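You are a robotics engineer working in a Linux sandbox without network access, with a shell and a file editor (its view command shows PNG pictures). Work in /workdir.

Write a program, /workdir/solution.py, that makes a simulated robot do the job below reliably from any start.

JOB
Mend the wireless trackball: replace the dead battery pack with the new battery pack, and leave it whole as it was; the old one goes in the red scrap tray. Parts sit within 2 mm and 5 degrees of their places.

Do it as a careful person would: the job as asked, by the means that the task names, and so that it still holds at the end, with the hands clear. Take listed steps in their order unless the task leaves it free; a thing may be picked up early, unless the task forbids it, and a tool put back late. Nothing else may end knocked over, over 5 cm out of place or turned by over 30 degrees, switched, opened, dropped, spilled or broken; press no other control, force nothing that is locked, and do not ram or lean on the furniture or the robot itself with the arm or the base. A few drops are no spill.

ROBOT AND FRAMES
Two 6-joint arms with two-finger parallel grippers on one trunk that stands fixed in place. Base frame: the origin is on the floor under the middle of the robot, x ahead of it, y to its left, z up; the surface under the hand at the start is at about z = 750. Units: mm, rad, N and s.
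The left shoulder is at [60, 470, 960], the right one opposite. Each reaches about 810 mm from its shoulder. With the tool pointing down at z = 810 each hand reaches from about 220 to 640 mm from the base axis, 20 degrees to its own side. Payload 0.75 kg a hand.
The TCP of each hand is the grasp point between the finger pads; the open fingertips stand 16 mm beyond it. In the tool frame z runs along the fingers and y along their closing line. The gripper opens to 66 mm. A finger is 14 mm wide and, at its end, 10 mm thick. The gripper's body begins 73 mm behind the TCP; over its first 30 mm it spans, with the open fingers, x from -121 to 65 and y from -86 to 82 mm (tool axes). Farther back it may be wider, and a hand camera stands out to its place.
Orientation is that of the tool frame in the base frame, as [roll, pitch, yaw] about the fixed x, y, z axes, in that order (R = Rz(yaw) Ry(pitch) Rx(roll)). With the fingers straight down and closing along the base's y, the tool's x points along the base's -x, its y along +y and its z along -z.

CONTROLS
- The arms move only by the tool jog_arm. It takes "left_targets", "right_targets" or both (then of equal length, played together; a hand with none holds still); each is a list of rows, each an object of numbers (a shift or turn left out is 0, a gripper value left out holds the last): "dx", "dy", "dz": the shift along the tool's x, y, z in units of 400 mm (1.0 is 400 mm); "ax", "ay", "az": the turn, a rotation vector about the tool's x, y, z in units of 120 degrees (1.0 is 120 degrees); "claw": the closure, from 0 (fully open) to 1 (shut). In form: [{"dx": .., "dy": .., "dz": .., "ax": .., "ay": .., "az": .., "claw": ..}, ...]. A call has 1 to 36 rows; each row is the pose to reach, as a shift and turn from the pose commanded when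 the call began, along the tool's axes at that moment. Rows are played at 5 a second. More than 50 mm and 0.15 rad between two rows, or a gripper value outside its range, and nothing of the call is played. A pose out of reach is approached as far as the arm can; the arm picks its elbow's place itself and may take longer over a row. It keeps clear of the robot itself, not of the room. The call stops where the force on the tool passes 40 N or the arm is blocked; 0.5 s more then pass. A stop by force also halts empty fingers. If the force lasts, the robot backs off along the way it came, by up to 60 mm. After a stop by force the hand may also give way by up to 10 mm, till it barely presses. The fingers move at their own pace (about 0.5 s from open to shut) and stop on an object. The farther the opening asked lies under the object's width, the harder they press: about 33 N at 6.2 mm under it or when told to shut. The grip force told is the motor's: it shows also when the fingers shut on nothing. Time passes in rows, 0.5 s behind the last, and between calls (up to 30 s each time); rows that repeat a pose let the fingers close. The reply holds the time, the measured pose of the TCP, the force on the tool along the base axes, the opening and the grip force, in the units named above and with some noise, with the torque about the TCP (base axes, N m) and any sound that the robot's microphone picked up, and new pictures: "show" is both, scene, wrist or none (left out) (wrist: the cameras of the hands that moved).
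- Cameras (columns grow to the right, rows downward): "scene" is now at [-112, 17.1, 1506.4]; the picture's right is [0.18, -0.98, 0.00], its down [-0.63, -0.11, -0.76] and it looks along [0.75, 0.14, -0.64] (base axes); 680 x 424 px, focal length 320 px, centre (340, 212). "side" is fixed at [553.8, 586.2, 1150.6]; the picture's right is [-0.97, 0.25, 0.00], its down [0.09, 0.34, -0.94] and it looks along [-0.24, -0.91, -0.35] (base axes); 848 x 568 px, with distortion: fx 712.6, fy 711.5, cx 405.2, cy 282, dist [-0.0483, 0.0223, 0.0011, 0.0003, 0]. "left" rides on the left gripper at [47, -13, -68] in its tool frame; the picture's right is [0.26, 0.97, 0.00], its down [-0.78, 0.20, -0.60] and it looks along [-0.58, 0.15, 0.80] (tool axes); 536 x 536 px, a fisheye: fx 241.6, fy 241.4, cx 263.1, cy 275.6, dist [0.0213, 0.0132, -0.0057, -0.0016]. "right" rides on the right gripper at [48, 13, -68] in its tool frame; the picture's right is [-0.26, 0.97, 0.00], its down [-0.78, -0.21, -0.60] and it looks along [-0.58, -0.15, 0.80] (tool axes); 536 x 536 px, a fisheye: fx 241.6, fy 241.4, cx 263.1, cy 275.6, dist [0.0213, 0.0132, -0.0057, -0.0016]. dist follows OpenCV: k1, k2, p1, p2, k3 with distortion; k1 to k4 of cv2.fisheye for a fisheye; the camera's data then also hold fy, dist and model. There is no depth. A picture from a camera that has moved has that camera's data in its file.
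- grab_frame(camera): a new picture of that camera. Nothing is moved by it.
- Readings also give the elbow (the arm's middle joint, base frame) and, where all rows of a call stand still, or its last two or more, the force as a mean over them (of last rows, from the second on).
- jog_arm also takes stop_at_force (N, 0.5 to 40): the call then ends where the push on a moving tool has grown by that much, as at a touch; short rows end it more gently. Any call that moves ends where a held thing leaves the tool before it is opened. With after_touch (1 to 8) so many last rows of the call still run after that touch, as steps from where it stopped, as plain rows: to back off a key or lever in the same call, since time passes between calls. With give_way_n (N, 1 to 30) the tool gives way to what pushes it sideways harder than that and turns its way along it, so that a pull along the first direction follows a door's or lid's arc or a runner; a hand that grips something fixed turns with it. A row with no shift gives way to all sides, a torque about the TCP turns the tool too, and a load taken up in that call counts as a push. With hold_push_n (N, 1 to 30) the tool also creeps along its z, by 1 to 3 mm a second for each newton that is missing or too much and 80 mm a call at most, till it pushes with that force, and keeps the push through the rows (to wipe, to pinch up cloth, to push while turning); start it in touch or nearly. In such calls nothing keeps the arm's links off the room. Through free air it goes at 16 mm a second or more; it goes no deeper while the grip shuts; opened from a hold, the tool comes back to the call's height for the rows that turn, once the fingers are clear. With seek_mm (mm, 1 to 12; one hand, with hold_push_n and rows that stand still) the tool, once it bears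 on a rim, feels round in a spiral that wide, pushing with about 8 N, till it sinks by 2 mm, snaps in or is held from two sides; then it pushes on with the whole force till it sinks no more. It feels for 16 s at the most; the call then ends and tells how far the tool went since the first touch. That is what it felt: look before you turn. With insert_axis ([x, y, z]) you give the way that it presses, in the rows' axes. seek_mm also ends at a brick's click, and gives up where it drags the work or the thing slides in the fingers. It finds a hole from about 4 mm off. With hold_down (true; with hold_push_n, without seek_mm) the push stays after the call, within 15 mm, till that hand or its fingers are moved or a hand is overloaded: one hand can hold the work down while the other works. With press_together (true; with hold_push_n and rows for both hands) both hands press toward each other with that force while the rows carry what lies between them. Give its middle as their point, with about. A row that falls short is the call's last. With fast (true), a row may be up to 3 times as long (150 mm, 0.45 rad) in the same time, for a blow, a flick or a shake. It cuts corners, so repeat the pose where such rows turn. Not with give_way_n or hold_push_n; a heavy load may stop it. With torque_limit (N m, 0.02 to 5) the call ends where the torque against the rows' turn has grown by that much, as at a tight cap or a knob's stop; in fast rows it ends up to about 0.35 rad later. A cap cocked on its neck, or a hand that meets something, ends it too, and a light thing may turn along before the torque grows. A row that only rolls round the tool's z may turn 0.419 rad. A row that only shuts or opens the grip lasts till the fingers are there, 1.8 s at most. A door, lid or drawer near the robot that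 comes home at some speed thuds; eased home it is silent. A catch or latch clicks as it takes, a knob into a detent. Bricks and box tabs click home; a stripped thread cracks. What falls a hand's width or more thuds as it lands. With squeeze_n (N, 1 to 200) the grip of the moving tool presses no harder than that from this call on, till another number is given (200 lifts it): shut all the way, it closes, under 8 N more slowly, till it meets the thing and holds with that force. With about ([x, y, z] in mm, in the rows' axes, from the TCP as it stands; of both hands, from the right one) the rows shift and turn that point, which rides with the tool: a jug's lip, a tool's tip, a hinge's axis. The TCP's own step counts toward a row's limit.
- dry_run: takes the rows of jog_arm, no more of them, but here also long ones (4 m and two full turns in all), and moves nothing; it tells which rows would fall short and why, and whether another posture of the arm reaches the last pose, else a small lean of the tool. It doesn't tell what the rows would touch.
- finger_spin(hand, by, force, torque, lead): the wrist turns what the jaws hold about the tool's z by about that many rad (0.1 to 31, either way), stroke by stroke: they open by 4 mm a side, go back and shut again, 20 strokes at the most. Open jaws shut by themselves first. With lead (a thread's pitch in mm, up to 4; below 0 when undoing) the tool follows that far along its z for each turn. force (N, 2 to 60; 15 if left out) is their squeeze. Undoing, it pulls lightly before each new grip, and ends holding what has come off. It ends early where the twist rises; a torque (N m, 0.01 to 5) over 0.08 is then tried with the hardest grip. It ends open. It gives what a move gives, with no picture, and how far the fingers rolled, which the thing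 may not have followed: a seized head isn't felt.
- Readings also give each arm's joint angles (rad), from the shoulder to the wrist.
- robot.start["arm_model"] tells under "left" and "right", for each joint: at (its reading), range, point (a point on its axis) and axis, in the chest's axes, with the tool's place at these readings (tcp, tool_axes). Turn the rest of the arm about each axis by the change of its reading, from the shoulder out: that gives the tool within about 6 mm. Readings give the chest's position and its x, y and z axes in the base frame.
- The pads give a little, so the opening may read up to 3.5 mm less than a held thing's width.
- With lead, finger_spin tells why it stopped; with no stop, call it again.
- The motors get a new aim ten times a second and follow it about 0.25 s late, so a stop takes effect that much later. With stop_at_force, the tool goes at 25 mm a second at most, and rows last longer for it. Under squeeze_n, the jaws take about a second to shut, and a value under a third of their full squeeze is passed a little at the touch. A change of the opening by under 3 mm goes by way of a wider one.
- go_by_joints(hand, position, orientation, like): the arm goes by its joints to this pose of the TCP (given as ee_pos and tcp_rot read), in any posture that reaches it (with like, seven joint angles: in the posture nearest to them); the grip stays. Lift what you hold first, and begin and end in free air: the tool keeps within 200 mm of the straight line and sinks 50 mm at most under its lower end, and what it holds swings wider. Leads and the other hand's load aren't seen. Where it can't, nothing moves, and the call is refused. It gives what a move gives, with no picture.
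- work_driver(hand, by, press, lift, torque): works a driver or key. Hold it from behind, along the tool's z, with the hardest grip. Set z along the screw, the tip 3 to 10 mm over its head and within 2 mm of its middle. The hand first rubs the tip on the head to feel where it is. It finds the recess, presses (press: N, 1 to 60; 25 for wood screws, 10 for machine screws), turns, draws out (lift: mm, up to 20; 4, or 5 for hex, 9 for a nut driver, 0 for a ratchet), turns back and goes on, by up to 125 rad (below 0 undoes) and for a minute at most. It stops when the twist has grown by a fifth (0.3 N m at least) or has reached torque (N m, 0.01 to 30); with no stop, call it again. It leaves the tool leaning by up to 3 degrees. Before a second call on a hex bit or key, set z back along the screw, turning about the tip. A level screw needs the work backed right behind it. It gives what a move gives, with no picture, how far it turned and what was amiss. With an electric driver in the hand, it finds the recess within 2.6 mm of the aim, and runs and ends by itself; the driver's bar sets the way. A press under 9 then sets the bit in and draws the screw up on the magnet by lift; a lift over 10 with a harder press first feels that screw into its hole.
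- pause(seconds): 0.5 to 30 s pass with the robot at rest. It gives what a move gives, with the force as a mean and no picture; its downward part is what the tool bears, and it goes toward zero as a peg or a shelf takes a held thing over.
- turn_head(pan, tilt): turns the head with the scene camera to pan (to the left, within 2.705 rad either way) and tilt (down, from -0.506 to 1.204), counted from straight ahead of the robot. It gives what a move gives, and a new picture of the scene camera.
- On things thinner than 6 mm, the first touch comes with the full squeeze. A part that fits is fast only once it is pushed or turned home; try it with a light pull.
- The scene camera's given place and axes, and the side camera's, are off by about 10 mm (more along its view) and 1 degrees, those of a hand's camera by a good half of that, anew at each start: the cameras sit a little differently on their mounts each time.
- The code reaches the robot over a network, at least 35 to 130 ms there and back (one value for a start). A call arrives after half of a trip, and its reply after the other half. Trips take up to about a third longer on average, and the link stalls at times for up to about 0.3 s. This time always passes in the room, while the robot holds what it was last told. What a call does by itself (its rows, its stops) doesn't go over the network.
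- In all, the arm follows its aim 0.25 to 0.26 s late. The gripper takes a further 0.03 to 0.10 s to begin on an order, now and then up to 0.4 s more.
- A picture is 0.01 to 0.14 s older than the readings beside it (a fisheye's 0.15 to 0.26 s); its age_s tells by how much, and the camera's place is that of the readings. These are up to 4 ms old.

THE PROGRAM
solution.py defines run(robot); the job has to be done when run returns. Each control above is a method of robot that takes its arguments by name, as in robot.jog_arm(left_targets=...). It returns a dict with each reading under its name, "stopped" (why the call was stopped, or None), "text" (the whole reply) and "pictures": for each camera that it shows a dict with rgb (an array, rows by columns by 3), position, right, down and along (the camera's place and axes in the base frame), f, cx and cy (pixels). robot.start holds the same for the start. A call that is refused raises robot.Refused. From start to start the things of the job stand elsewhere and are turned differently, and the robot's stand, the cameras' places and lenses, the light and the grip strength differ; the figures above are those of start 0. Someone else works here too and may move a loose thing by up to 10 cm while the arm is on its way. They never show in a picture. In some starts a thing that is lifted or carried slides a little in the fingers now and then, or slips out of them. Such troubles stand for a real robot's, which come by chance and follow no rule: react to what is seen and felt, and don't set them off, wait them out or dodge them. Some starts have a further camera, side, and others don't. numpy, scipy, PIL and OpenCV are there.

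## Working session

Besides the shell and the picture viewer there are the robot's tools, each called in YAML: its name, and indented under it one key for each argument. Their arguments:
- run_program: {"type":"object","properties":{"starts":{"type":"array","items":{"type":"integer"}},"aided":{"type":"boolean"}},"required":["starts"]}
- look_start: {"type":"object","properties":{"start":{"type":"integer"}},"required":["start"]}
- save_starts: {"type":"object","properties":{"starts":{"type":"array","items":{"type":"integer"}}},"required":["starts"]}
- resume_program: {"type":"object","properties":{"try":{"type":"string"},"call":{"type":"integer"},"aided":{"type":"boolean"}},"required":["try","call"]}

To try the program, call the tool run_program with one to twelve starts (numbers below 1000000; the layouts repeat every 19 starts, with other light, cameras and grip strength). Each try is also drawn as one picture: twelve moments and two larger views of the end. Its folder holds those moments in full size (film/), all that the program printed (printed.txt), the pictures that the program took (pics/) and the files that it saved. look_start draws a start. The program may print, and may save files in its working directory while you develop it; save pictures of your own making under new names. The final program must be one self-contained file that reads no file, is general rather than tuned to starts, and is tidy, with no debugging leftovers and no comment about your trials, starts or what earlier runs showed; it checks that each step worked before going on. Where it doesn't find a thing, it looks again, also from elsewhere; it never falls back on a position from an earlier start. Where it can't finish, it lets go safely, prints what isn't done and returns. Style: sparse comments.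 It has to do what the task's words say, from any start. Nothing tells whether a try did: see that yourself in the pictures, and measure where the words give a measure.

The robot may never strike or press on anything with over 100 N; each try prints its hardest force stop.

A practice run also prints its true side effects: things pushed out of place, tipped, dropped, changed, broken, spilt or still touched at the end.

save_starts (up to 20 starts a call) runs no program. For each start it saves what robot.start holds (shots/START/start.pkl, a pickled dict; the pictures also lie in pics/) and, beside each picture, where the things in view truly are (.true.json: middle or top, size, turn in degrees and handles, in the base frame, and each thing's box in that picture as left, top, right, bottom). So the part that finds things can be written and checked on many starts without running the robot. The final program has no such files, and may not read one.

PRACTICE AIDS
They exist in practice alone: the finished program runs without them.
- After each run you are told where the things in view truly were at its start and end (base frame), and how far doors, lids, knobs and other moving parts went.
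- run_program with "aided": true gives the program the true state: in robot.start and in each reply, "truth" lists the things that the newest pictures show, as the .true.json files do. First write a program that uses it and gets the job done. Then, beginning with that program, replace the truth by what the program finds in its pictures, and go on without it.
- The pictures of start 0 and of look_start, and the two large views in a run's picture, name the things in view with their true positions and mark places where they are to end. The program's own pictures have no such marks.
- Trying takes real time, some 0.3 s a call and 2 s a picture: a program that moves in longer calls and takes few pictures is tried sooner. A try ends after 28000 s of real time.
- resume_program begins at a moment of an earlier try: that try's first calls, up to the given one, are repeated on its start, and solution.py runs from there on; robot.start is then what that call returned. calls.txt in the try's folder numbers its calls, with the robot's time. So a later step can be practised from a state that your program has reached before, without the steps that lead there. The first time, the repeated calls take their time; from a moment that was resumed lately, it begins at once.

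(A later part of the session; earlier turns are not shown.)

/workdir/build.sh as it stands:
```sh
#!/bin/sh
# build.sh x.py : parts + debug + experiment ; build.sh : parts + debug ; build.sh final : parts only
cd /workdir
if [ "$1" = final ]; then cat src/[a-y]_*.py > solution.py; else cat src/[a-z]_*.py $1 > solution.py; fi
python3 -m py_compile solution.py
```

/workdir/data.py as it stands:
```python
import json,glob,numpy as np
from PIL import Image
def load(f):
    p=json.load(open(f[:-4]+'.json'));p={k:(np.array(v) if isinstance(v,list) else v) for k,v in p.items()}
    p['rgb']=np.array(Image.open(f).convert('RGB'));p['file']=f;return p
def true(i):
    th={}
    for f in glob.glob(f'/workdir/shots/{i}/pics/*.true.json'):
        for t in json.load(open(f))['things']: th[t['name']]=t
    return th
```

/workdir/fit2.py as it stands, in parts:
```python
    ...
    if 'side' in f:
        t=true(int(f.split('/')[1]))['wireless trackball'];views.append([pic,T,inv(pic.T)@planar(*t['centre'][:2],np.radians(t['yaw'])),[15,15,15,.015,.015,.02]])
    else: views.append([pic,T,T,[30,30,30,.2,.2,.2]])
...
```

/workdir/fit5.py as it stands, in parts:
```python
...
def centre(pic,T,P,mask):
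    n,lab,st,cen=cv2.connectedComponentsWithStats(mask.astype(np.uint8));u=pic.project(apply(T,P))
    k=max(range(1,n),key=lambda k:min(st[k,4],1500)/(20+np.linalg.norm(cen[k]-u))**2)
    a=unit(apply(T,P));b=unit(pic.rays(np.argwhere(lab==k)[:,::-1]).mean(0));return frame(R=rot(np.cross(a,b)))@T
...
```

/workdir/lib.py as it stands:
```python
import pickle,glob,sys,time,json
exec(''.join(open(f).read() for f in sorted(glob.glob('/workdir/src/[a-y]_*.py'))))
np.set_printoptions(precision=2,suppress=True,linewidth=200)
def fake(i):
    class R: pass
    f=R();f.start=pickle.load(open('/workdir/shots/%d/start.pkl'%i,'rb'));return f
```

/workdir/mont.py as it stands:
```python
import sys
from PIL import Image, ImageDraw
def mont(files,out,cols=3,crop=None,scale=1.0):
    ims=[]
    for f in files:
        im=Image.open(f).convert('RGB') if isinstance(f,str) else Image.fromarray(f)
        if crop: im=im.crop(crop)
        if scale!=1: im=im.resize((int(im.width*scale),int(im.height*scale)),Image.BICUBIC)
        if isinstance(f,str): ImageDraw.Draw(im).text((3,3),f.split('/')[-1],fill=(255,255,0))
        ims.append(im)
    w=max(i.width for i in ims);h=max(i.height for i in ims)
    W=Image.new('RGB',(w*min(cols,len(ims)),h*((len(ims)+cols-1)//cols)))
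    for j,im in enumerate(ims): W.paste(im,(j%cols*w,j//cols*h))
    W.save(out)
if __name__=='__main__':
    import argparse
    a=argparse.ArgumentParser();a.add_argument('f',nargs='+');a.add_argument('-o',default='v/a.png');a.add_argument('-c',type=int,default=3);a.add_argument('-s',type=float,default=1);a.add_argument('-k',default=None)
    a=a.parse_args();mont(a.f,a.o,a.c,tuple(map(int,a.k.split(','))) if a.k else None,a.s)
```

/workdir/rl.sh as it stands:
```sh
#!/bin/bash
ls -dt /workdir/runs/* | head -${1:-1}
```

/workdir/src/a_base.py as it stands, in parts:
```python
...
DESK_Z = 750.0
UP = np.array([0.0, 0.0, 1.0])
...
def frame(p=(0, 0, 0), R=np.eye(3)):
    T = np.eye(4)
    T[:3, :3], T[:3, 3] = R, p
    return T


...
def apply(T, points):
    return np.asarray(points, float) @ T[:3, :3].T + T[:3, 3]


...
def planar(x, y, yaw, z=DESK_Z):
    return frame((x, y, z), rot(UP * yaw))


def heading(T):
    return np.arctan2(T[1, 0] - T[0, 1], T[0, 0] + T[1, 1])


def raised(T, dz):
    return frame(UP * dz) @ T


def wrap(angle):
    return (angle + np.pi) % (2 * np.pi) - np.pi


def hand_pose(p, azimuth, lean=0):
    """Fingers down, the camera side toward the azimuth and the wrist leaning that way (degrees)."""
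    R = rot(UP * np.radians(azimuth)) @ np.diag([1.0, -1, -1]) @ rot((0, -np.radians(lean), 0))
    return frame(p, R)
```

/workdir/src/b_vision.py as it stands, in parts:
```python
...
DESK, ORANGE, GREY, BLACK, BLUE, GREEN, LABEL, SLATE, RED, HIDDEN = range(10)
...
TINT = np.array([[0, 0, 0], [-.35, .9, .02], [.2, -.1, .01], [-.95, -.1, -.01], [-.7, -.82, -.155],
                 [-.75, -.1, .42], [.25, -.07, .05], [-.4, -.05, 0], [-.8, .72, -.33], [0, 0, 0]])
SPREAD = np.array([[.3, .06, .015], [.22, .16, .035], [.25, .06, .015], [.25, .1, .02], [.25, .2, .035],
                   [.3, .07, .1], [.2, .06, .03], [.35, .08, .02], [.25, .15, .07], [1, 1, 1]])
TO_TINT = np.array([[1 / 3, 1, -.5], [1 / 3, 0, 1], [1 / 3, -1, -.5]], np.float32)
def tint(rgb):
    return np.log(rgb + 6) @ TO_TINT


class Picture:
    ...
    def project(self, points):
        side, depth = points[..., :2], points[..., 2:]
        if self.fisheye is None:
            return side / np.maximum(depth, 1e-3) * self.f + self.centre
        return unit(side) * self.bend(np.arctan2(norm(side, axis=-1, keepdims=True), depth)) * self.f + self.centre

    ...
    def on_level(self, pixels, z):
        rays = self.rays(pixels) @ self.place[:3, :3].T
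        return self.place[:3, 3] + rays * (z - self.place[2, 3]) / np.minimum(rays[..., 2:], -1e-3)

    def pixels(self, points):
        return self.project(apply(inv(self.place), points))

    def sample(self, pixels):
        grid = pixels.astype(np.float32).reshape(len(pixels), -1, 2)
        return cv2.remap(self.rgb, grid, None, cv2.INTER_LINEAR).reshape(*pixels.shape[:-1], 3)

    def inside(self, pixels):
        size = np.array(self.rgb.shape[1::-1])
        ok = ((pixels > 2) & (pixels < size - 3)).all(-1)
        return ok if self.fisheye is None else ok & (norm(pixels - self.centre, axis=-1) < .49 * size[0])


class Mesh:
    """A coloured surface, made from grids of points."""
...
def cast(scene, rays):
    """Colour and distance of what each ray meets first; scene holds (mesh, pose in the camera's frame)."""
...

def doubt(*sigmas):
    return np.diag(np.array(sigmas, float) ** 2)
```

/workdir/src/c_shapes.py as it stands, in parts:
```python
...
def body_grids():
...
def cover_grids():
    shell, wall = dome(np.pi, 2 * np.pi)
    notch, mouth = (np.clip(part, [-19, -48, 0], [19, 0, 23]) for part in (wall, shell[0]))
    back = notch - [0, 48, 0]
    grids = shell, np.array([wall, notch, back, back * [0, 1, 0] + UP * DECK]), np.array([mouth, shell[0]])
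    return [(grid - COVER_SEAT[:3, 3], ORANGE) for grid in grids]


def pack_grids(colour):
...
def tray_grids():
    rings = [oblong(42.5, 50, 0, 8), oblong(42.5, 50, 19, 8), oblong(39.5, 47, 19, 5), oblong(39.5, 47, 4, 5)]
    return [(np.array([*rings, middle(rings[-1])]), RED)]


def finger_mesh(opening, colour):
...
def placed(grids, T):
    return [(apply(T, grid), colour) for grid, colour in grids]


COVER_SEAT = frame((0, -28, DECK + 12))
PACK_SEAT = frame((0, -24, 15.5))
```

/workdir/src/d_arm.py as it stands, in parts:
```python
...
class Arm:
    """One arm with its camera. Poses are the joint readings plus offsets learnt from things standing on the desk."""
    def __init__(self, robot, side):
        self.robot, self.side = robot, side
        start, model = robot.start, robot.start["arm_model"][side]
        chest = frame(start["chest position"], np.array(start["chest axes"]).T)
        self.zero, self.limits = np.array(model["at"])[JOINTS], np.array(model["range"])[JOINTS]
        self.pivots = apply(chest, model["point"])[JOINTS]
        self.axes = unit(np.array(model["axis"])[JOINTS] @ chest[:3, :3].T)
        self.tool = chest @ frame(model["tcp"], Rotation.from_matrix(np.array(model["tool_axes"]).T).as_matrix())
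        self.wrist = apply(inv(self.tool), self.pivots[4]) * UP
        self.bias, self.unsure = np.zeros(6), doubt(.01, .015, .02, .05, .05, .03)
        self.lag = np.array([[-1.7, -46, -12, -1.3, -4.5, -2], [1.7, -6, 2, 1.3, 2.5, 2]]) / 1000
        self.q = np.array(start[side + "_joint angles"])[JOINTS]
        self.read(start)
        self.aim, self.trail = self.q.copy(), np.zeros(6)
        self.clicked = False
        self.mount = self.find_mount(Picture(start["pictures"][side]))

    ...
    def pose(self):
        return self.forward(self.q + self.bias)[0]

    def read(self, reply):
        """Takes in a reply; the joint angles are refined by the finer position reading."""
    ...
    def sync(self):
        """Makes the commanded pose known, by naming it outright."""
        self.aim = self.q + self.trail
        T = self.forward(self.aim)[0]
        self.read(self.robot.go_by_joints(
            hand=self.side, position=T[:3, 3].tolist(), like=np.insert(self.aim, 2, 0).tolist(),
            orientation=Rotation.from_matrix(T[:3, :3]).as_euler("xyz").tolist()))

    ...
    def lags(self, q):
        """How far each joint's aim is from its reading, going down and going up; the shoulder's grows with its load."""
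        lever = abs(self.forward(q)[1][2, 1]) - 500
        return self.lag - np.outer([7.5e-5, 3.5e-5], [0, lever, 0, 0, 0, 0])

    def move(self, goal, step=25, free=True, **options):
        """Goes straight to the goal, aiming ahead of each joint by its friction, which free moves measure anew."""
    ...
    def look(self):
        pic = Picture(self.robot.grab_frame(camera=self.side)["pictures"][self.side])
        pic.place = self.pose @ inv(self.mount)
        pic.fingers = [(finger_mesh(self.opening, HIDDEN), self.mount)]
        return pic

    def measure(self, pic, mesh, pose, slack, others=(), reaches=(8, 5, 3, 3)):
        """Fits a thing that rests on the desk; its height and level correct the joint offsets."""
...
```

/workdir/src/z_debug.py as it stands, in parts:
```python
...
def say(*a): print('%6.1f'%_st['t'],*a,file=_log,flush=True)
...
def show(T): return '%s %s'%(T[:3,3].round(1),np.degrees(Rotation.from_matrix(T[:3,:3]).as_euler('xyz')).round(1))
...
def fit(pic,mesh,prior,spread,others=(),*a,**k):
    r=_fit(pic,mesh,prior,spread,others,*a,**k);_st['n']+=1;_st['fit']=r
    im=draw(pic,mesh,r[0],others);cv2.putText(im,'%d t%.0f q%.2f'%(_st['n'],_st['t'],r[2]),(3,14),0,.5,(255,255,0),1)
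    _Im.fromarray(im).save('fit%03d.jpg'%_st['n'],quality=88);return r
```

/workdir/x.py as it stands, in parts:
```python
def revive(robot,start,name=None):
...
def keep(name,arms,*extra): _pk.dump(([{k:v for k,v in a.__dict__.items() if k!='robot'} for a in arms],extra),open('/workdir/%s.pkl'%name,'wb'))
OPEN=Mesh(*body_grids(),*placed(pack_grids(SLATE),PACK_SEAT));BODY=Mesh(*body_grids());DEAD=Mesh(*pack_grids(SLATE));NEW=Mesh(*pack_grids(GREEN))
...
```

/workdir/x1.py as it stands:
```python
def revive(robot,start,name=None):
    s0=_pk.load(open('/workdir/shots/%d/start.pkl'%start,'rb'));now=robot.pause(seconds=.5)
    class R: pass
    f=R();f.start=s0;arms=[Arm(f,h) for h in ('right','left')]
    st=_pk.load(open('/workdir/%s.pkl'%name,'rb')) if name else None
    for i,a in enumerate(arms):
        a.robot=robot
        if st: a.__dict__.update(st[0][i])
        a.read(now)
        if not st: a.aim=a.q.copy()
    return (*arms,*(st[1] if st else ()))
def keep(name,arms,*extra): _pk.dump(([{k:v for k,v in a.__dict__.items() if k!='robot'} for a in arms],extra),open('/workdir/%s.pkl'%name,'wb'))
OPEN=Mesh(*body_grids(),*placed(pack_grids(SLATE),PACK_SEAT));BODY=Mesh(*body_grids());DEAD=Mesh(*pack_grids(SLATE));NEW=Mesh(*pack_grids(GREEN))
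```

```bash
cd /workdir && R=$(./rl.sh) && cat $R/log.txt && python3 mont.py $R/fit00[3-9].jpg $R/fit01*.jpg -c 4
```

```text
 223.3 move r [394.5 -44.7 860.7] err [0.5 0.3 0.7] [ 0.3 -0.1  0.3] F [-7. -9. -0.] op 39.8 lag [  3  -4 -15  -3   8   9]
 223.3    measure r [417.2 -11.  750. ] [ 0.   0.  -2.2] q 0.92 #3 bias [  0   0  -3 -53 -47   0]
 223.3    measure r [416.9 -11.2 750. ] [ 0.   0.  -1.9] q 0.91 #4 bias [  0   1  -3 -54 -47  -6]
 226.3 move r [415.5 -38.  819.8] err [-0.5 -0.2 -0.2] [-0.1  0.1 -0.3] F [-8. -9.  1.] op 39.8 lag [ -2  -7 -12   1   2   0]
 226.3    measure r [419.6 -10.3 750. ] [ 0.   0.  -1.7] q 0.83 #5 bias [  0   3  -4 -61 -53  -6]
 228.5 move r [420.1 -35.5 797.6] err [1.3 1.4 1.6] [ 0.3 -0.3  0.2] F [-4. -4.  2.] op 39.8 lag [-2 -6 -9  2 -1  2]
 228.5    measure r [421.1 -10.2 750. ] [ 0.   0.  -1.7] q 0.82 #6 bias [  0   3  -5 -65 -55  -7]
 230.9 move r [419.7 -37.4 781.4] err [-0.7 -0.7 -0.1] [ 0.  -0.1 -0.1] F [1. 2. 3.] op 39.8 lag [-2 -1 -8  3  4  0]
 230.9    measure r [421.8 -10.2 750. ] [ 0.   0.  -1.9] q 0.76 #7 bias [  0   4  -5 -67 -57  -7]
 230.9 rel [ -0.6 -27.2  31.3] [179.8  -0.   90.2]
 234.0 grip r (0, 25) 23.2 [419.7 -37.4 780.2]
 234.0    measure r [421.2  -9.2 750. ] [ 0.   0.  -2.5] q 0.80 #8 bias [  0   4  -5 -68 -58  -7]
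 236.5 move r [420.1 -37.9 792.2] err [ 0.1 -0.5 -2.1] [-0.3  0.2  0.1] F [ 1.  2. -5.] op 23.2 lag [ -1 -58  -5  -1  -3   3]
 236.5 body [421.2  -9.8 761.7] [-0.4  0.6 -2.3] 0.7545126353790613
 236.5 pack [420.1 -34.1 776.9] [-0.3  0.5 -1.7] 0.853448275862069
```

View /workdir/v/a.png

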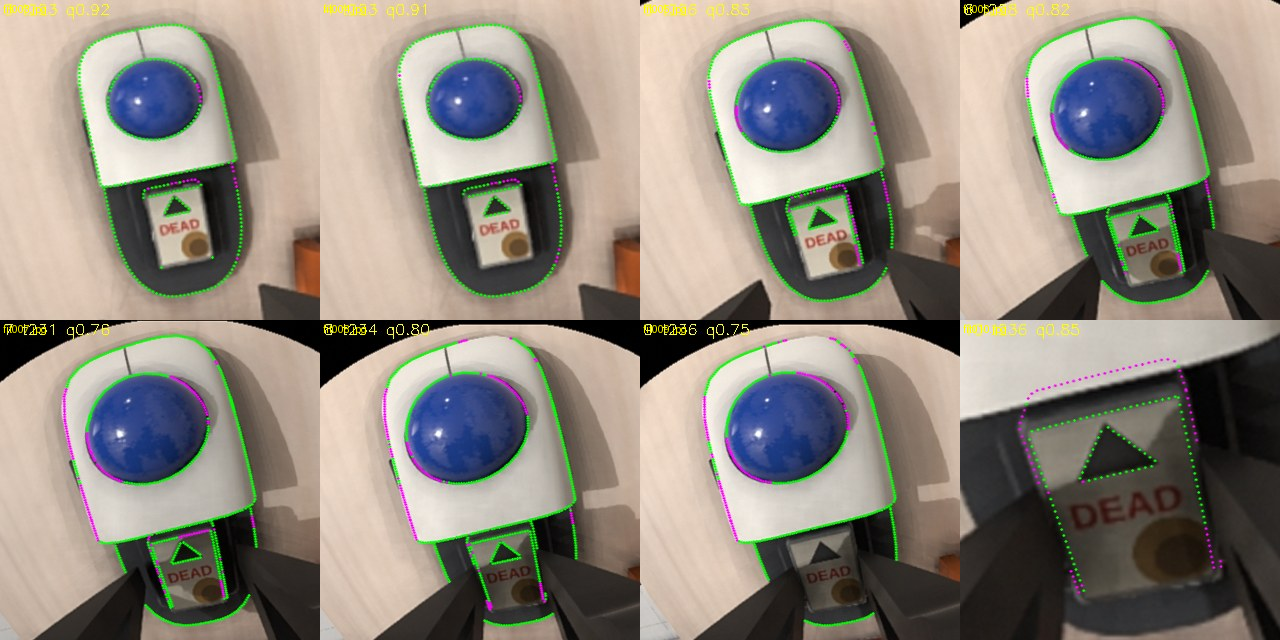

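```bash
cd /workdir && python3 - <<'E'
from lib import *
from data import true
from mont import mont
ims=[]
for i in range(19):
    s=fake(i).start;pic=Picture(s['pictures']['scene'])
    xs,ys=np.meshgrid(np.arange(760,150,-2.5),np.arange(480,-480,-2.5),indexing='ij')
    P=np.stack([xs,ys,0*xs+750],-1);im=pic.sample(pic.pixels(P)).astype(np.uint8).copy()
    cv2.putText(im,str(i),(3,16),0,.6,(255,255,0),2)
    for n,t in true(i).items():
        m=t.get('middle') or t.get('top')
        if m and n in('wireless trackball','new battery pack','scrap tray','mug','water bottle'): cv2.circle(im,(int((480-m[1])/2.5),int((760-m[0])/2.5)),2,(255,0,255),-1)
    ims.append(im)
mont(ims,'v/a.png',4)
E
```

```text
(no output)
```

View /workdir/v/a.png

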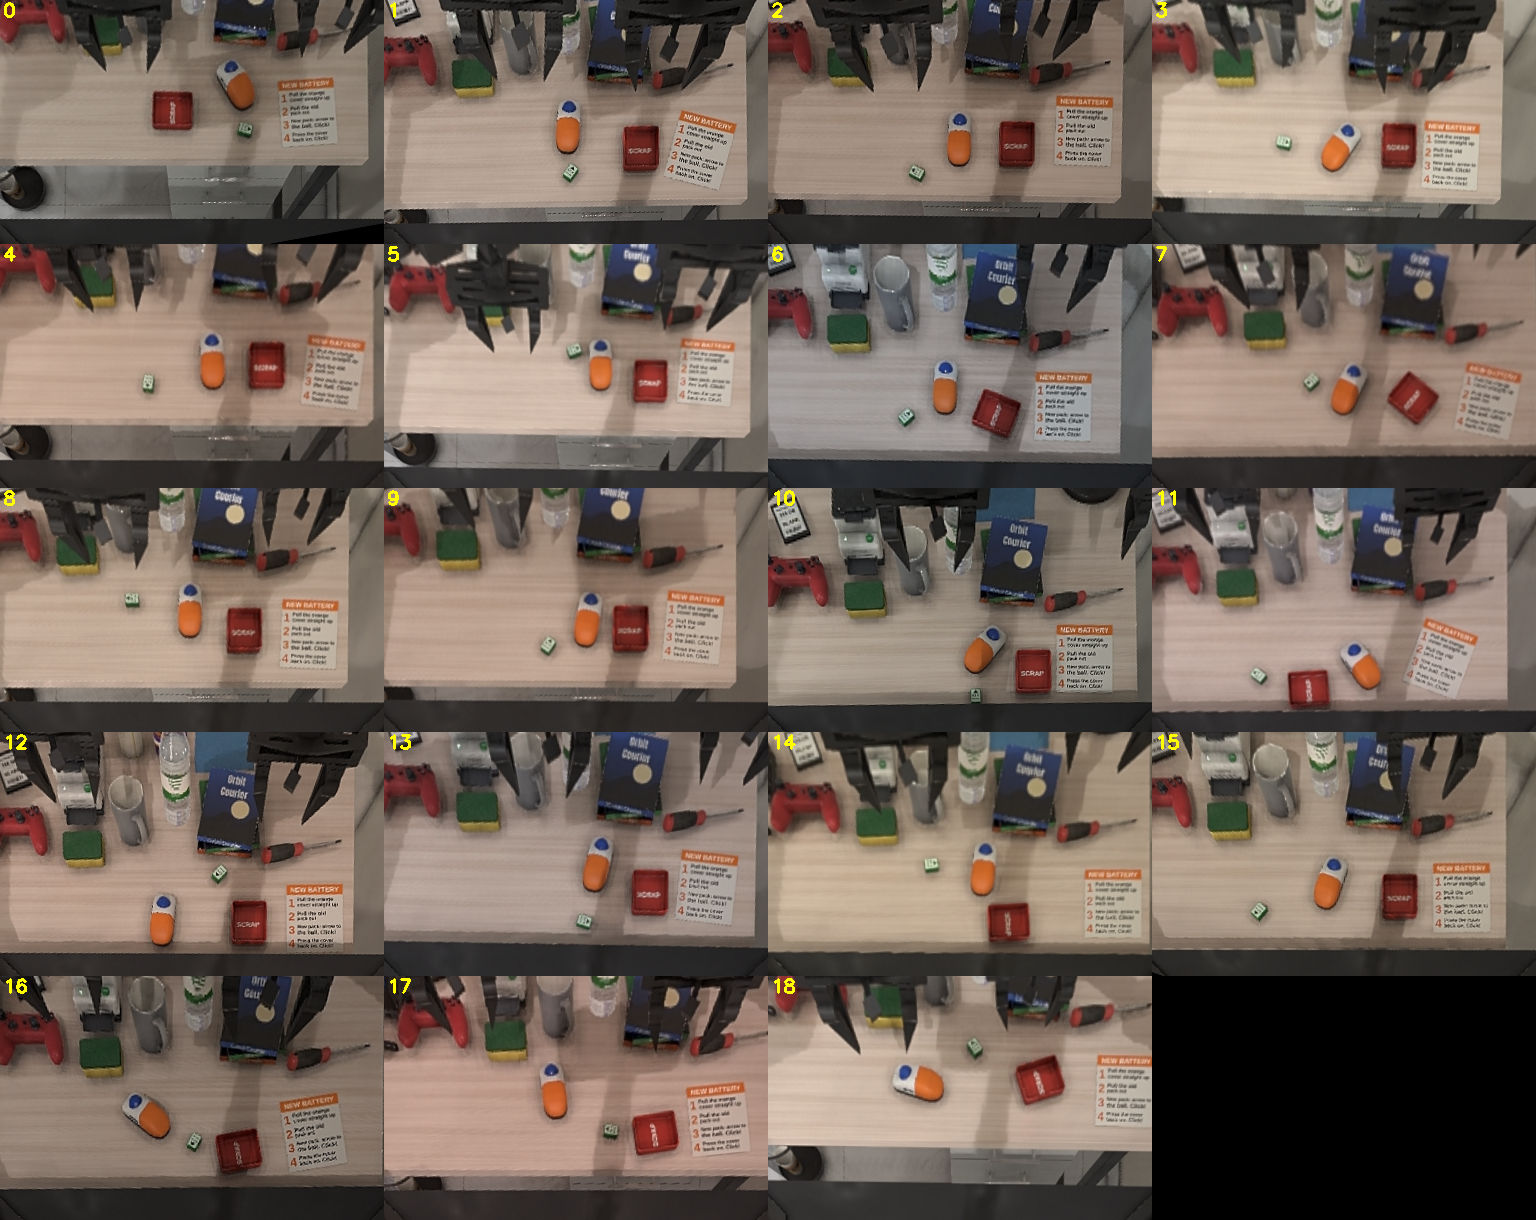

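```bash
cd /workdir && python3 - <<'E'
from lib import *
from data import true
t=true(3)
for k in ('wireless trackball','new battery pack','scrap tray','red scrap tray','palm cover'): print(k,t.get(k))
import collections
# tint of the tray in scene and hand pictures
for i in (0,2,5,10,14,18):
    s=fake(i).start
    for cam in('scene','left','right'):
        pic=Picture(s['pictures'][cam])
        f=glob.glob(f'shots/{i}/pics/*{cam}.true.json')[0]
        for th in json.load(open(f))['things']:
            if th['name']=='scrap tray':
                b=[v for k,v in th.items() if 'box' in k][0];l,tp,r,bt=map(int,b)
                T=tint(pic.rgb);inn=T[tp:bt,l:r].reshape(-1,3);d=np.median(T[max(tp-12,0):bt+12,max(l-25,0):r+25].reshape(-1,3),0)
                x=inn-d;x=x[x[:,2]<-.15]
                if len(x)>20: print(i,cam,len(x),np.median(x,0),x.std(0),d)
E
```

```text
wireless trackball {'name': 'wireless trackball', 'centre': [383.0, 10.0, 772.0], 'size': [58.0, 122.0, 44.0], 'yaw': -124.0, 'tilt': 0, 'foot_top_z': [750.0, 794.0], 'box': [133, 126, 203, 203]}
new battery pack {'name': 'new battery pack', 'centre': [392.0, 152.0, 757.0], 'size': [24.0, 34.0, 14.0], 'yaw': 169.0, 'tilt': 0, 'foot_top_z': [750.0, 764.0], 'box': [245, 171, 272, 195]}
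scrap tray {'name': 'scrap tray', 'centre': [390.0, -135.0, 760.0], 'size': [85.0, 100.0, 20.0], 'yaw': -90.0, 'tilt': 0, 'foot_top_z': [750.0, 770.0], 'box': [48, 119, 124, 206]}
red scrap tray {'name': 'red scrap tray', 'top': [390.0, -135.0, 754.0], 'size': [76.0, 90.0], 'yaw': -90.0}
palm cover {'name': 'palm cover', 'centre': [358.0, 27.0, 775.0], 'size': [58.0, 61.0, 29.0], 'yaw': -124.0, 'tilt': 0, 'foot_top_z': [760.0, 789.0], 'box': [145, 126, 201, 182]}
0 scene 817 [-0.92  0.93 -0.42] [0.28 0.21 0.08] [4.9  0.21 0.  ]
0 left 2359 [-0.68  0.91 -0.41] [0.21 0.2  0.08] [ 4.87  0.18 -0.  ]
0 right 2238 [-0.85  0.84 -0.39] [0.29 0.18 0.07] [5.12 0.21 0.  ]
2 scene 1158 [-1.05  0.88 -0.39] [0.32 0.25 0.1 ] [ 4.8   0.27 -0.02]
2 left 2354 [-0.85  0.9  -0.4 ] [0.3  0.22 0.08] [ 4.7   0.32 -0.02]
2 right 3534 [-0.87  0.77 -0.37] [0.3  0.18 0.07] [ 4.99  0.25 -0.01]
5 scene 885 [-0.71  0.86 -0.41] [0.24 0.19 0.08] [ 4.97  0.25 -0.02]
5 left 2566 [-0.7   0.93 -0.43] [0.24 0.18 0.08] [ 4.85  0.15 -0.  ]
5 right 2530 [-0.63  0.81 -0.4 ] [0.25 0.17 0.07] [ 5.02  0.2  -0.01]
10 scene 1322 [-0.55  0.87 -0.41] [0.24 0.2  0.08] [ 4.58  0.21 -0.  ]
10 left 3182 [-0.46  0.83 -0.41] [0.29 0.2  0.09] [ 4.55  0.3  -0.01]
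10 right 4433 [-0.36  0.71 -0.37] [0.41 0.2  0.08] [4.55 0.24 0.01]
14 scene 1049 [-0.83  0.88 -0.39] [0.24 0.22 0.08] [4.85 0.29 0.01]
14 left 2986 [-0.81  0.84 -0.38] [0.28 0.2  0.07] [4.98 0.23 0.01]
14 right 3108 [-0.54  0.72 -0.35] [0.29 0.16 0.06] [4.85 0.2  0.01]
18 scene 932 [-0.81  0.9  -0.41] [0.31 0.22 0.08] [ 5.    0.26 -0.01]
18 left 470 [-0.71  0.82 -0.37] [0.29 0.26 0.1 ] [ 4.69  0.29 -0.01]
18 right 4681 [-0.75  0.92 -0.43] [0.31 0.2  0.08] [ 4.9   0.33 -0.01]
```

```bash
cd /workdir && python3 - <<'E'
s=open('src/b_vision.py').read()
s=s.replace("[-.8, .72, -.33], [0, 0, 0]])","[-.75, .85, -.39], [0, 0, 0]])").replace("[.25, .15, .07], [1, 1, 1]])","[.3, .2, .08], [1, 1, 1]])")
s=s.replace('''def doubt(*sigmas):''','''def disc(radius, step):
    grid = np.mgrid[-(radius // step):radius // step + 1, -(radius // step):radius // step + 1, :1].reshape(3, -1).T
    return grid[norm(grid, axis=1) * step <= radius] * step


def against_desk(pic, centre):
    """The picture's tints relative to that of the desk round the centre, and where they count."""
    tints = tint(cv2.GaussianBlur(pic.rgb, (0, 0), .7))
    coarse = np.mgrid[2:tints.shape[0]:4, 2:tints.shape[1]:4][::-1].transpose(1, 2, 0).astype(float)
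    clear = cast(pic.fingers, pic.rays(coarse.reshape(-1, 2)))[0].reshape(coarse.shape[:2]) == DESK
    clear &= pic.inside(coarse)
    off = norm(pic.on_level(coarse, DESK_Z)[..., :2] - centre[:2], axis=2)[clear]
    near = tints[2::4, 2::4][clear][off < max(200, np.percentile(off, 3))]
    desk = np.median(near[near[:, 0] >= np.percentile(near[:, 0], 35)], 0)
    clear = ndimage.binary_erosion(clear).repeat(4, 0).repeat(4, 1)
    return tints - desk, clear


def search(pic, mesh, rest, centre, radius, count=3):
    """The places on the desk near the centre that look most like the thing lying as in rest: (score, pose)."""
    tints, clear = against_desk(pic, centre)
    weights = np.array([1 / .7, 1 / .3, 1 / .12], np.float32)
    tints = np.dstack([tints * weights, clear]).astype(np.float32)
    view, size = inv(pic.place), np.ptp(apply(rest, mesh.points), axis=0)

    def scores(pose, shifts):
        T = view @ pose
        hull = cv2.convexHull(pic.project(apply(T, mesh.points)).astype(np.float32))[:, 0]
        hull = hull.mean(0) + (hull - hull.mean(0)) * 1.35
        pixels = hull.min(0) + np.ptp(hull, axis=0) * (np.arange(220)[:, None] * [.7548777, .5698403] % 1)
        pixels = pixels[[cv2.pointPolygonTest(hull, tuple(p), False) > 0 for p in pixels]]
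        rays = pic.rays(pixels)
        colours, far = cast([(mesh, T)], rays)
        points = np.where(colours[:, None] == DESK, apply(view, pic.on_level(pixels, DESK_Z)), rays * far[:, None])
        pixels = pic.project(points.astype(np.float32) + (shifts @ view[:3, :3].T).astype(np.float32)[:, None])
        seen = cv2.remap(tints, pixels.astype(np.float32), None, cv2.INTER_LINEAR)
        want = (TINT[colours] * weights).astype(np.float32)
        valid, miss = seen[..., 3], seen[..., :3] - want
        miss[..., 0] -= .8 * ((miss[..., 0] * valid).sum(1) / (valid.sum(1) + 1))[:, None]
        plain = ((want - [.8 * want[:, 0].mean(), 0, 0]) ** 2).sum(1)
        return (valid * (plain - (miss ** 2).sum(2))).sum(1) / plain.sum()

    step, found = size[:2].min() / 5, []
    for near, shifts, turns in [(planar(*centre[:2], 0), disc(radius, step), np.arange(20) * np.pi / 10)]:
        table = np.array([scores(near @ planar(0, 0, turn, 0) @ rest, shifts) for turn in turns])
    for _ in range(count):
        i, j = np.unravel_index(table.argmax(), table.shape)
        table[:, norm(shifts - shifts[j], axis=1) < 4 * step] = -np.inf
        place, fine = (near[:3, 3] + shifts[j])[:2], disc(1.5 * step, step / 3)
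        tries = turns[i] + np.add.outer([0, np.pi], np.arange(-3, 4) * .09).ravel()
        close = np.array([scores(planar(*place, turn) @ rest, fine) for turn in tries])
        i, j = np.unravel_index(close.argmax(), close.shape)
        found.append((close[i, j], planar(*place + fine[j, :2], tries[i]) @ rest))
    return sorted(found, key=lambda entry: -entry[0])


def doubt(*sigmas):''')
s=s.replace('''    for near, shifts, turns in [(planar(*centre[:2], 0), disc(radius, step), np.arange(20) * np.pi / 10)]:
        table = np.array([scores(near @ planar(0, 0, turn, 0) @ rest, shifts) for turn in turns])
''','''    shifts, turns = disc(radius, step), np.arange(20) * np.pi / 10
    table = np.array([scores(planar(*centre[:2], turn) @ rest, shifts) for turn in turns])
''').replace("(near[:3, 3] + shifts[j])[:2]","centre[:2] + shifts[j, :2]")
open('src/b_vision.py','w').write(s)
E
cat > t_search.py <<'E'
from lib import *
from data import true
WHOLE=Mesh(*body_grids(),*placed(cover_grids(),COVER_SEAT));NEW=Mesh(*pack_grids(GREEN));TRAY=Mesh(*tray_grids())
for i in range(19):
    f=fake(i);pic=Picture(f.start['pictures']['scene']);t=true(i);o='%2d'%i;t0=time.time()
    for n,m,r in(('wireless trackball',WHOLE,np.eye(4)),('new battery pack',NEW,frame((0,0,7))),('scrap tray',TRAY,np.eye(4))):
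        F=search(pic,m,r,np.array([400,0.]),330);T=F[0][1]
        o+=' | %.2f %5.2f %-11s %4.0f'%(F[0][0],F[1][0],(T[:2,3]-t[n]['centre'][:2]).round().astype(int),np.degrees(wrap(heading(T)-np.radians(t[n]['yaw']))))
    print(o,'%.1fs'%(time.time()-t0))
E
python3 t_search.py
```

```text
 0 | 0.83  0.56 [-14   5]     -0 | 0.70  0.29 [-7  5]       -3 | 0.86  0.33 [-5  4]        6 8.7s
 1 | 0.87  0.57 [-13 -23]     -0 | 0.72  0.55 [-10 -23]      0 | 0.89  0.37 [ -7 -24]    177 8.9s
 2 | 0.86  0.51 [ 3 -1]        1 | 0.72  0.34 [ 5 -2]       -1 | 0.89  0.39 [ 4 -1]     -175 8.1s
 3 | 0.85  0.56 [2 2]          3 | 0.61  0.59 [ 331 -107] -151 | 0.87  0.44 [-1 -1]      175 8.0s
 4 | 0.84  0.49 [8 5]         -2 | 0.58  0.34 [ 9 11]      177 | 0.89  0.43 [11  4]     -175 8.4s
 5 | 0.84  0.59 [-31  -6]     -7 | 0.69  0.59 [213 -17]    144 | 0.83  0.40 [-29   4]    170 8.9s
 6 | 0.87  0.36 [-3 -2]        3 | 0.66  0.62 [ 0 -3]        0 | 0.87  0.32 [ 0 -5]      178 7.7s
 7 | 0.85  0.53 [10 18]        8 | 0.62  0.54 [287 -94]    115 | 0.87  0.35 [17 14]     -176 8.9s
 8 | 0.85  0.36 [3 9]          1 | 0.64  0.35 [7 7]          8 | 0.88  0.40 [ 4 10]     -180 7.8s
 9 | 0.81  0.37 [12  6]       -0 | 0.59  0.31 [11  6]        9 | 0.89  0.40 [10  5]     -180 8.6s
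10 | 0.84  0.52 [4 7]         -0 | 0.45  0.41 [391  62]   -133 | 0.90  0.38 [8 4]        175 8.8s
11 | 0.84  0.62 [-18 -11]     -0 | 0.67  0.52 [ 347 -175]    7 | 0.86  0.33 [-14 -14]      2 8.2s
12 | 0.85  0.55 [-12  -5]      1 | 0.72  0.58 [-13  -5]     -1 | 0.87  0.38 [-9 -7]     -180 9.2s
13 | 0.80  0.46 [13  9]        4 | 0.62  0.35 [13  9]        4 | 0.90  0.40 [15  4]     -180 10.8s
14 | 0.87  0.55 [-12 -22]      1 | 0.67  0.62 [ 228 -114]  131 | 0.89  0.21 [ -7 -22]    177 8.5s
15 | 0.85  0.55 [0 2]          2 | 0.71  0.62 [2 4]         -5 | 0.91  0.43 [ 3 -1]     -180 7.7s
16 | 0.79  0.50 [16 -8]        2 | 0.66  0.62 [ 18 -11]      2 | 0.89  0.21 [ 17 -13]     -2 7.9s
17 | 0.85  0.58 [ 9 -4]        2 | 0.61  0.32 [10 -9]        4 | 0.90  0.38 [  9 -11]      1 8.6s
18 | 0.82  0.57 [33  4]       -3 | 0.66  0.40 [37  2]       -6 | 0.89  0.39 [31 -3]       -1 9.1s
```

```bash
cd /workdir && python3 - <<'E'
s=open('src/b_vision.py').read()
s=s.replace('''    table = np.array([scores(planar(*centre[:2], turn)''','''    tinted = cv2.dilate(norm(tints[..., :3] * [.3, 1, 1], axis=2) * clear, np.ones((5, 5)))
    spots = pic.pixels(planar(*centre[:2], 0)[:3, 3] + UP * size[2] / 2 + shifts).astype(np.float32)
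    shifts = np.vstack([shifts[cv2.remap(tinted, spots[:, None], None, cv2.INTER_LINEAR)[:, 0] > .4], [0, 0, 0]])
    table = np.array([scores(planar(*centre[:2], turn)''')
open('src/b_vision.py','w').write(s)
E
cat > t_search.py <<'E'
from lib import *
from data import true
WHOLE=Mesh(*body_grids(),*placed(cover_grids(),COVER_SEAT));NEW=Mesh(*pack_grids(GREEN));TRAY=Mesh(*tray_grids())
for i in range(0,19):
  f=fake(i);t=true(i)
  for h in('left','right'):
    A=Arm(f,h);pic=Picture(f.start['pictures'][h]);pic.place=A.pose@inv(A.mount);pic.fingers=[(finger_mesh(66,HIDDEN),A.mount)];o='%2d %s'%(i,h[0]);t0=time.time()
    for n,m,r in(('wireless trackball',WHOLE,np.eye(4)),('new battery pack',NEW,frame((0,0,7))),('scrap tray',TRAY,np.eye(4))):
        F=search(pic,m,r,np.array([400,0.]),260,2);T=F[0][1]
        o+=' | %.2f %5.2f %-11s %4.0f'%(F[0][0],F[1][0],(T[:2,3]-t[n]['centre'][:2]).round().astype(int),np.degrees(wrap(heading(T)-np.radians(t[n]['yaw']))))
    print(o,'%.1fs'%(time.time()-t0))
E
python3 t_search.py
```

```text
 0 l | 0.19  0.12 [-45 -29]    -75 | 0.72  0.41 [ -8 -10]      2 | 0.65  0.09 [-10   4]     94 3.7s
 0 r | 0.49  0.42 [-14 -10]     -3 | 0.56  0.23 [-13   3]     -3 | 0.88  0.36 [-5  4]       -4 3.0s
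 1 l | 0.85  0.53 [-17 -11]     -0 | 0.52  0.27 [-15 -13]     10 | 0.74  0.15 [-30 -24]    100 2.9s
 1 r | 0.71  0.55 [-17   0]    -13 | 0.66  0.41 [-10   6]     -5 | 0.90  0.19 [-7  5]     -180 3.3s
 2 l | 0.55  0.52 [-9 30]       70 | 0.55  0.15 [16  1]        1 | 0.87  0.16 [10 -1]      175 3.0s
 2 r | 0.88  0.64 [-24 -20]     -4 | 0.65  0.23 [-17 -16]     -4 | 0.90  0.19 [-24 -18]   -180 3.0s
 3 l | 0.88  0.46 [-18   5]      3 | 0.56  0.20 [-24   5]      3 | 0.90  0.15 [-7  5]     -175 2.5s
 3 r | 0.70  0.61 [  9 -14]    -12 | 0.67  0.37 [ 19 -13]     -2 | 0.91  0.26 [ 10 -12]   -180 3.9s
 4 l | 0.71  0.53 [-8  5]        1 | 0.55  0.20 [-2  3]       -1 | 0.89  0.19 [-12   4]   -180 3.0s
 4 r | 0.66  0.59 [-15  -7]     -5 | 0.72  0.40 [-23  -7]      7 | 0.89  0.43 [-6 -2]     -180 3.0s
 5 l | 0.33  0.28 [ -8 -32]    -38 | 0.17  0.05 [29  6]      -65 | 0.88  0.29 [ 11 -13]    175 2.6s
 5 r | 0.19  0.12 [ 19 -48]     21 | 0.01  0.01 [-188 -201]  -62 | 0.91  0.43 [ 22 -13]   -180 3.4s
 6 l | 0.87  0.57 [-7 -5]        3 | 0.48  0.21 [-5 -5]        3 | 0.80  0.38 [-6 -5]     -180 2.7s
 6 r | 0.87  0.58 [  1 -13]      3 | 0.72  0.30 [  3 -16]      0 | 0.90  0.31 [  6 -10]    178 2.9s
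 7 l | 0.87  0.62 [-28  -1]      3 | 0.64  0.58 [ 223 -119]  -85 | 0.89  0.18 [-29  -3]   -176 2.7s
 7 r | 0.79  0.56 [ 10 -28]     -2 | 0.70  0.32 [ 13 -35]      2 | 0.86  0.15 [  0 -20]    174 2.3s
 8 l | 0.25  0.24 [ -27 -249]  160 | 0.67  0.29 [-37  12]      6 | 0.74  0.29 [-24  -1]    103 2.6s
 8 r | 0.86  0.62 [-4 -7]       -4 | 0.78  0.37 [-5 -5]       -2 | 0.89  0.17 [-7 -1]     -180 2.3s
 9 l | 0.65  0.45 [8 6]         13 | 0.45  0.19 [ 5 -1]        9 | 0.90  0.30 [10 -1]     -180 2.8s
 9 r | 0.86  0.54 [-19  -9]      5 | 0.68  0.29 [-26 -18]     14 | 0.88  0.36 [-7 -7]     -175 2.4s
10 l | 0.87  0.52 [ 8 -4]       -0 | 0.50  0.43 [ 6 -3]       -7 | 0.91  0.15 [ 8 -8]     -180 3.1s
10 r | 0.82  0.53 [ 16 -20]      5 | 0.69  0.27 [ 23 -18]     -2 | 0.87  0.14 [ 14 -13]    177 2.1s
11 l | 0.52  0.14 [-3 -7]       -0 | 0.37 -0.08 [-10  -4]     10 | 0.81  0.40 [-9 -8]        5 2.1s
11 r | 0.81  0.62 [1 8]         -3 | 0.29  0.08 [ 235 -379]  154 | 0.22  0.17 [  37 -150]   33 1.8s
12 l | 0.83  0.60 [ 3 -9]        1 | 0.74  0.38 [  5 -12]      2 | 0.19  0.16 [-43 203]    167 2.1s
12 r | 0.85  0.60 [-8  3]        6 | 0.49  0.37 [ 5 17]      102 | 0.88  0.17 [8 5]       -175 2.9s
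13 l | 0.69  0.48 [-14 -14]    -12 | 0.59  0.41 [392  10]    -32 | 0.90  0.21 [-14 -13]    175 2.8s
13 r | 0.81  0.61 [6 9]          6 | 0.58  0.27 [5 4]          4 | 0.90  0.21 [9 4]       -180 2.1s
14 l | 0.75  0.56 [-39 -14]     -4 | 0.65  0.39 [-29 -18]     -0 | 0.90  0.43 [-41 -11]    177 2.8s
14 r | 0.81  0.67 [-1 -6]        1 | 0.69  0.37 [ 1 -8]     -178 | 0.87  0.36 [ 4 -5]      177 3.1s
15 l | 0.62  0.44 [  4 -29]     -3 | 0.48  0.18 [ -6 -26]     -5 | 0.12  0.00 [  3 146]   -111 1.6s
15 r | 0.78  0.61 [12  2]       -3 | 0.56  0.29 [31  9]      -70 | 0.89  0.18 [3 5]        175 2.9s
16 l | 0.85  0.62 [12  0]       -3 | 0.58  0.25 [7 4]         -3 | 0.88  0.16 [6 9]         -2 2.9s
16 r | 0.87  0.54 [  4 -19]      2 | 0.50  0.23 [  8 -16]      7 | 0.90  0.41 [  6 -13]      0 3.1s
17 l | 0.76  0.56 [-7  0]      -16 | 0.67  0.32 [-16  17]     -6 | 0.17  0.13 [ 77 233]     27 2.0s
17 r | 0.77  0.56 [-7 23]       13 | 0.59  0.30 [-1 14]        2 | 0.89  0.19 [ 4 12]       -1 2.6s
18 l | 0.82  0.58 [14  0]       -3 | 0.76  0.31 [10 -5]      174 | 0.18  0.12 [-20 -15]    138 3.2s
18 r | 0.79  0.44 [ 6 12]       -3 | -0.00 -0.01 [-229 -142]  169 | 0.88  0.44 [-15   8]     -1 2.4s
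```

```bash
cd /workdir && tail -n 16 runs/017_start2/calls.txt && cat x1.py > x.py; cat >> x.py <<'E'
def holder(body,z=36.5):
    T=hand_pose((0,10,z),90,55);return body@T@frame((-7.6,0,-16))
def run(robot):
    A,B,body=revive(robot,2,'s1')
    B.trail=B.lags(B.q).mean(0);B.sync()
    b=planar(398,3,0)
    B.move(frame((0,75,60))@holder(b),opening=36)
    pic=B.look();F=search(pic,OPEN,np.eye(4),b[:3,3],50);say([(round(s,2),show(T)) for s,T in F]);b=F[0][1]
    b=B.measure(pic,OPEN,b,6);b=B.measure(pic,OPEN,b,3)
    B.move(frame((0,15,25))@holder(b),step=10)
    b=B.measure(B.look(),OPEN,b,4)
    B.move(holder(b,44),step=5)
    b=B.measure(B.look(),OPEN,b,2)
    B.move(holder(b,22),step=4,free=False)
    say('B rel',show(inv(b)@B.pose@frame((7.6,0,16))))
    z=A.pose.copy()
    for dz in (4,8,12,20):
        A.move(raised(z,dz),step=2,free=False);B.read(_st['reply']);say('  B',B.pose[:3,3].round(1),B.force.round())
    pic=A.look()
    T,c,q=fit(pic,BODY,inv(pic.place)@body,doubt(3,3,4,.1,.1,.05),pic.fingers);say('body',show(pic.place@T),q)
    T,c,q=fit(pic,DEAD,inv(pic.place)@A.pose@inv(z)@body@PACK_SEAT,doubt(3,3,3,.05,.05,.05),pic.fingers);say('pack',show(pic.place@T),q)
    B.look();B.move(frame((0,75,60))@holder(b));B.look()
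    B.move(hand_pose((260,400,1000),180))
    keep('s2',(A,B),body,inv(z)@body@PACK_SEAT)
E
./build.sh x.py
```

```text
133 213.6 s grab_frame
134 214.8 s pause
135 216.5 s go_by_joints
136 223.3 s jog_arm
137 223.5 s grab_frame
138 223.8 s grab_frame
139 226.3 s jog_arm
140 226.4 s grab_frame
141 228.5 s jog_arm
142 228.6 s grab_frame
143 230.9 s jog_arm
144 231.0 s grab_frame
145 234.0 s jog_arm
146 234.1 s grab_frame
147 236.5 s jog_arm
148 236.6 s grab_frame
```

resume_program:
  try: "017_start2"
  call: 146

```text
start 2: the program crashed; ended at 252 s after 11 calls; force stops 0; side effects: tb body is still touched; tb dead is still touched; picture: runs/018_start2/film.png
truly, at the start (base frame, mm): wireless trackball middle [401.0, 5.0, 772.0], turned -91.0 degrees; new battery pack middle [318.0, 109.0, 757.0], turned -27.0 degrees; palm cover middle [370.0, 6.0, 775.0], turned -91.0 degrees; red scrap tray top [390.0, -135.0, 754.0], turned -90.0 degrees; scrap tray middle [390.0, -135.0, 760.0], turned -90.0 degrees; instruction card middle [432.0, -303.0, 751.0], turned -91.0 degrees; lid middle [670.0, 45.0, 960.0], turned -90.0 degrees; cross screwdriver middle [575.0, -265.0, 765.0], turned -76.0 degrees; game case middle [650.0, -86.0, 785.0], turned -101.0 degrees; game case middle [650.0, -83.0, 771.0], turned -84.0 degrees; water bottle middle [670.0, 45.0, 856.0], turned -90.0 degrees; game case middle [650.0, -80.0, 757.0], turned -95.0 degrees; mug middle [610.0, 145.0, 797.0], turned -150.0 degrees
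truly, at the end (base frame, mm): wireless trackball middle [400.0, 0.0, 772.0], turned -1.0 degrees; new battery pack middle [318.0, 109.0, 757.0], turned -27.0 degrees; palm cover middle [483.0, -73.0, 764.0], turned 2.0 degrees; dead battery pack middle [400.0, -24.0, 765.0], turned -1.0 degrees; red scrap tray top [390.0, -135.0, 754.0], turned -90.0 degrees; scrap tray middle [390.0, -135.0, 760.0], turned -90.0 degrees; mug middle [610.0, 145.0, 797.0], turned -150.0 degrees; game case middle [650.0, -83.0, 771.0], turned -84.0 degrees; game case middle [650.0, -86.0, 785.0], turned -101.0 degrees; game case middle [650.0, -80.0, 757.0], turned -95.0 degrees; water bottle middle [670.0, 45.0, 856.0], turned -90.0 degrees; instruction card middle [432.0, -303.0, 751.0], turned -91.0 degrees; cross screwdriver middle [575.0, -265.0, 765.0], turned -76.0 degrees; lid middle [670.0, 45.0, 960.0], turned -90.0 degrees; top pedestal drawer middle [593.0, -80.0, 503.0], slid to 0.0 (shut 0.0, open 455.0); label printer middle [723.0, 280.0, 788.0], turned -90.0 degrees
truly, parts that move: top pedestal drawer slides from 0 (shut) to 455 (open) mm: 0 at the start, 0 to 0 on the way, 0 at the end
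Traceback (most recent call last):
  File "solution.py", line 655, in run
    A.move(raised(z,dz),step=2,free=False);B.read(_st['reply']);say('  B',B.pose[:3,3].round(1),B.force.round())
    ~~~~~~^^^^^^^^^^^^^^^^^^^^^^^^^^^^^^^^
  File "solution.py", line 600, in g
    r=f(*a,**k);after(r,*a,**k);return r
  File "solution.py", line 554, in move
    self.play(aims + aims[-1:] * 2, **options)
    ~~~~~~~~~^^^^^^^^^^^^^^^^^^^^^^^^^^^^^^^^^
  File "solution.py", line 514, in play
    raise Trouble(f"the {self.side} arm was stopped: {reply['stopped']}")
<run_path>.Trouble: the right arm was stopped: stopped in row 5 (right hand): the held thing left the tool; the commanded pose is now the measured one
```

```bash
cd /workdir && R=$(./rl.sh) && cat $R/log.txt && python3 mont.py $(ls $R/fit*.jpg | tail -n +4) -c 5
```

```text
 241.0 move l [399.5  97.7 861.8] err [ 1.5  1.  -0.1] [ 0.2 -0.   0.2] F [-4.  3.  2.] op 35.9 lag [  4  -6 -10   7   4  -7]
 241.0 [(np.float64(-0.15), '[382.6  10.7 750. ] [  0.    0.  -10.3]'), (np.float64(-0.74), '[417.2  33.8 750. ] [ 0.   0.  69.5]'), (np.float64(-2.2), '[348.  -12.4 750. ] [ 0.   0.  20.5]')]
 241.0    measure l [378.8  -6.4 750. ] [ 0.   0.  -4.2] q 0.97 #3 bias [ 0  1  1 29 30  7]
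 241.0    measure l [380.5  -6.9 750. ] [ 0.   0.  -3.8] q 0.97 #4 bias [ 0  2  0 33 26  8]
 244.6 move l [382.3  27.3 827. ] err [0.5 0.5 0.1] [ 0.1 -0.3 -0.1] F [-5.  5.  3.] op 35.9 lag [  4  -6 -10   2  -3   3]
 244.6    measure l [382.   -7.2 750. ] [ 0.   0.  -3.9] q 0.87 #5 bias [ 0  2 -1 34 28  5]
 247.1 move l [382.3  11.3 808.9] err [-1.  -0.2 -0.5] [ 0.2 -0.2 -0.1] F [-4.  5.  3.] op 35.9 lag [  1  -6 -12   8   1  -5]
 247.1    measure l [380.9  -8.7 750. ] [ 0.   0.  -4.6] q 0.77 #6 bias [ 0  5 -5 36 39 -7]
 249.7 move l [385.6   7.  799.5] err [ 3.2 -3.  12.1] [-1.1 -0.8  0.2] F [-7. 10. 14.] op 36.7 lag [ -1  13 -10  -1  -1  -2]
 249.7 B rel [ 3.7  7.  34.2] [178.4  56.   88.9]
 251.5    !! [('heard', 'pop'), ('stopped in row 5 (right hand)', 'the held thing left the tool; the commanded pose is now the measured one')] stopped in row 5 (right hand): the held thing left the tool; the commanded pose is now the measured one
```

View /workdir/v/a.png

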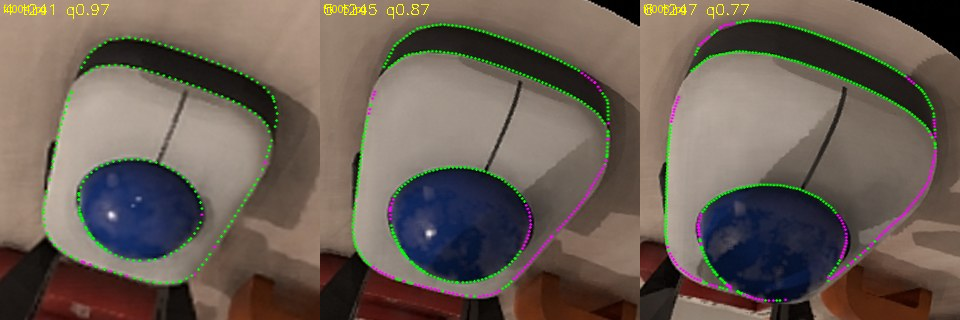

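```bash
cd /workdir && R=$(./rl.sh) && tail -n 6 $R/calls.txt; ls $R $R/film; cat $R/printed.txt | tail -n 3 | cut -c1-300
```

```text
152 244.7 s grab_frame
153 247.1 s jog_arm
154 247.3 s grab_frame
155 249.7 s jog_arm
156 251.5 s jog_arm
157 252.3 s go_by_joints
/workdir/runs/018_start2:
calls.txt
film
film.png
fit001.jpg
fit002.jpg
fit003.jpg
fit004.jpg
fit005.jpg
fit006.jpg
log.txt
pics
printed.txt
solution.py

/workdir/runs/018_start2/film:
00_213s.png
01_213s.png
02_226s.png
03_226s.png
04_226s.png
05_226s.png
06_241s.png
07_241s.png
08_241s.png
09_241s.png
10_252s.png
11_252s.png
  File "solution.py", line 514, in play
    raise Trouble(f"the {self.side} arm was stopped: {reply['stopped']}")
<run_path>.Trouble: the right arm was stopped: stopped in row 5 (right hand): the held thing left the tool; the commanded pose is now the measured one
```

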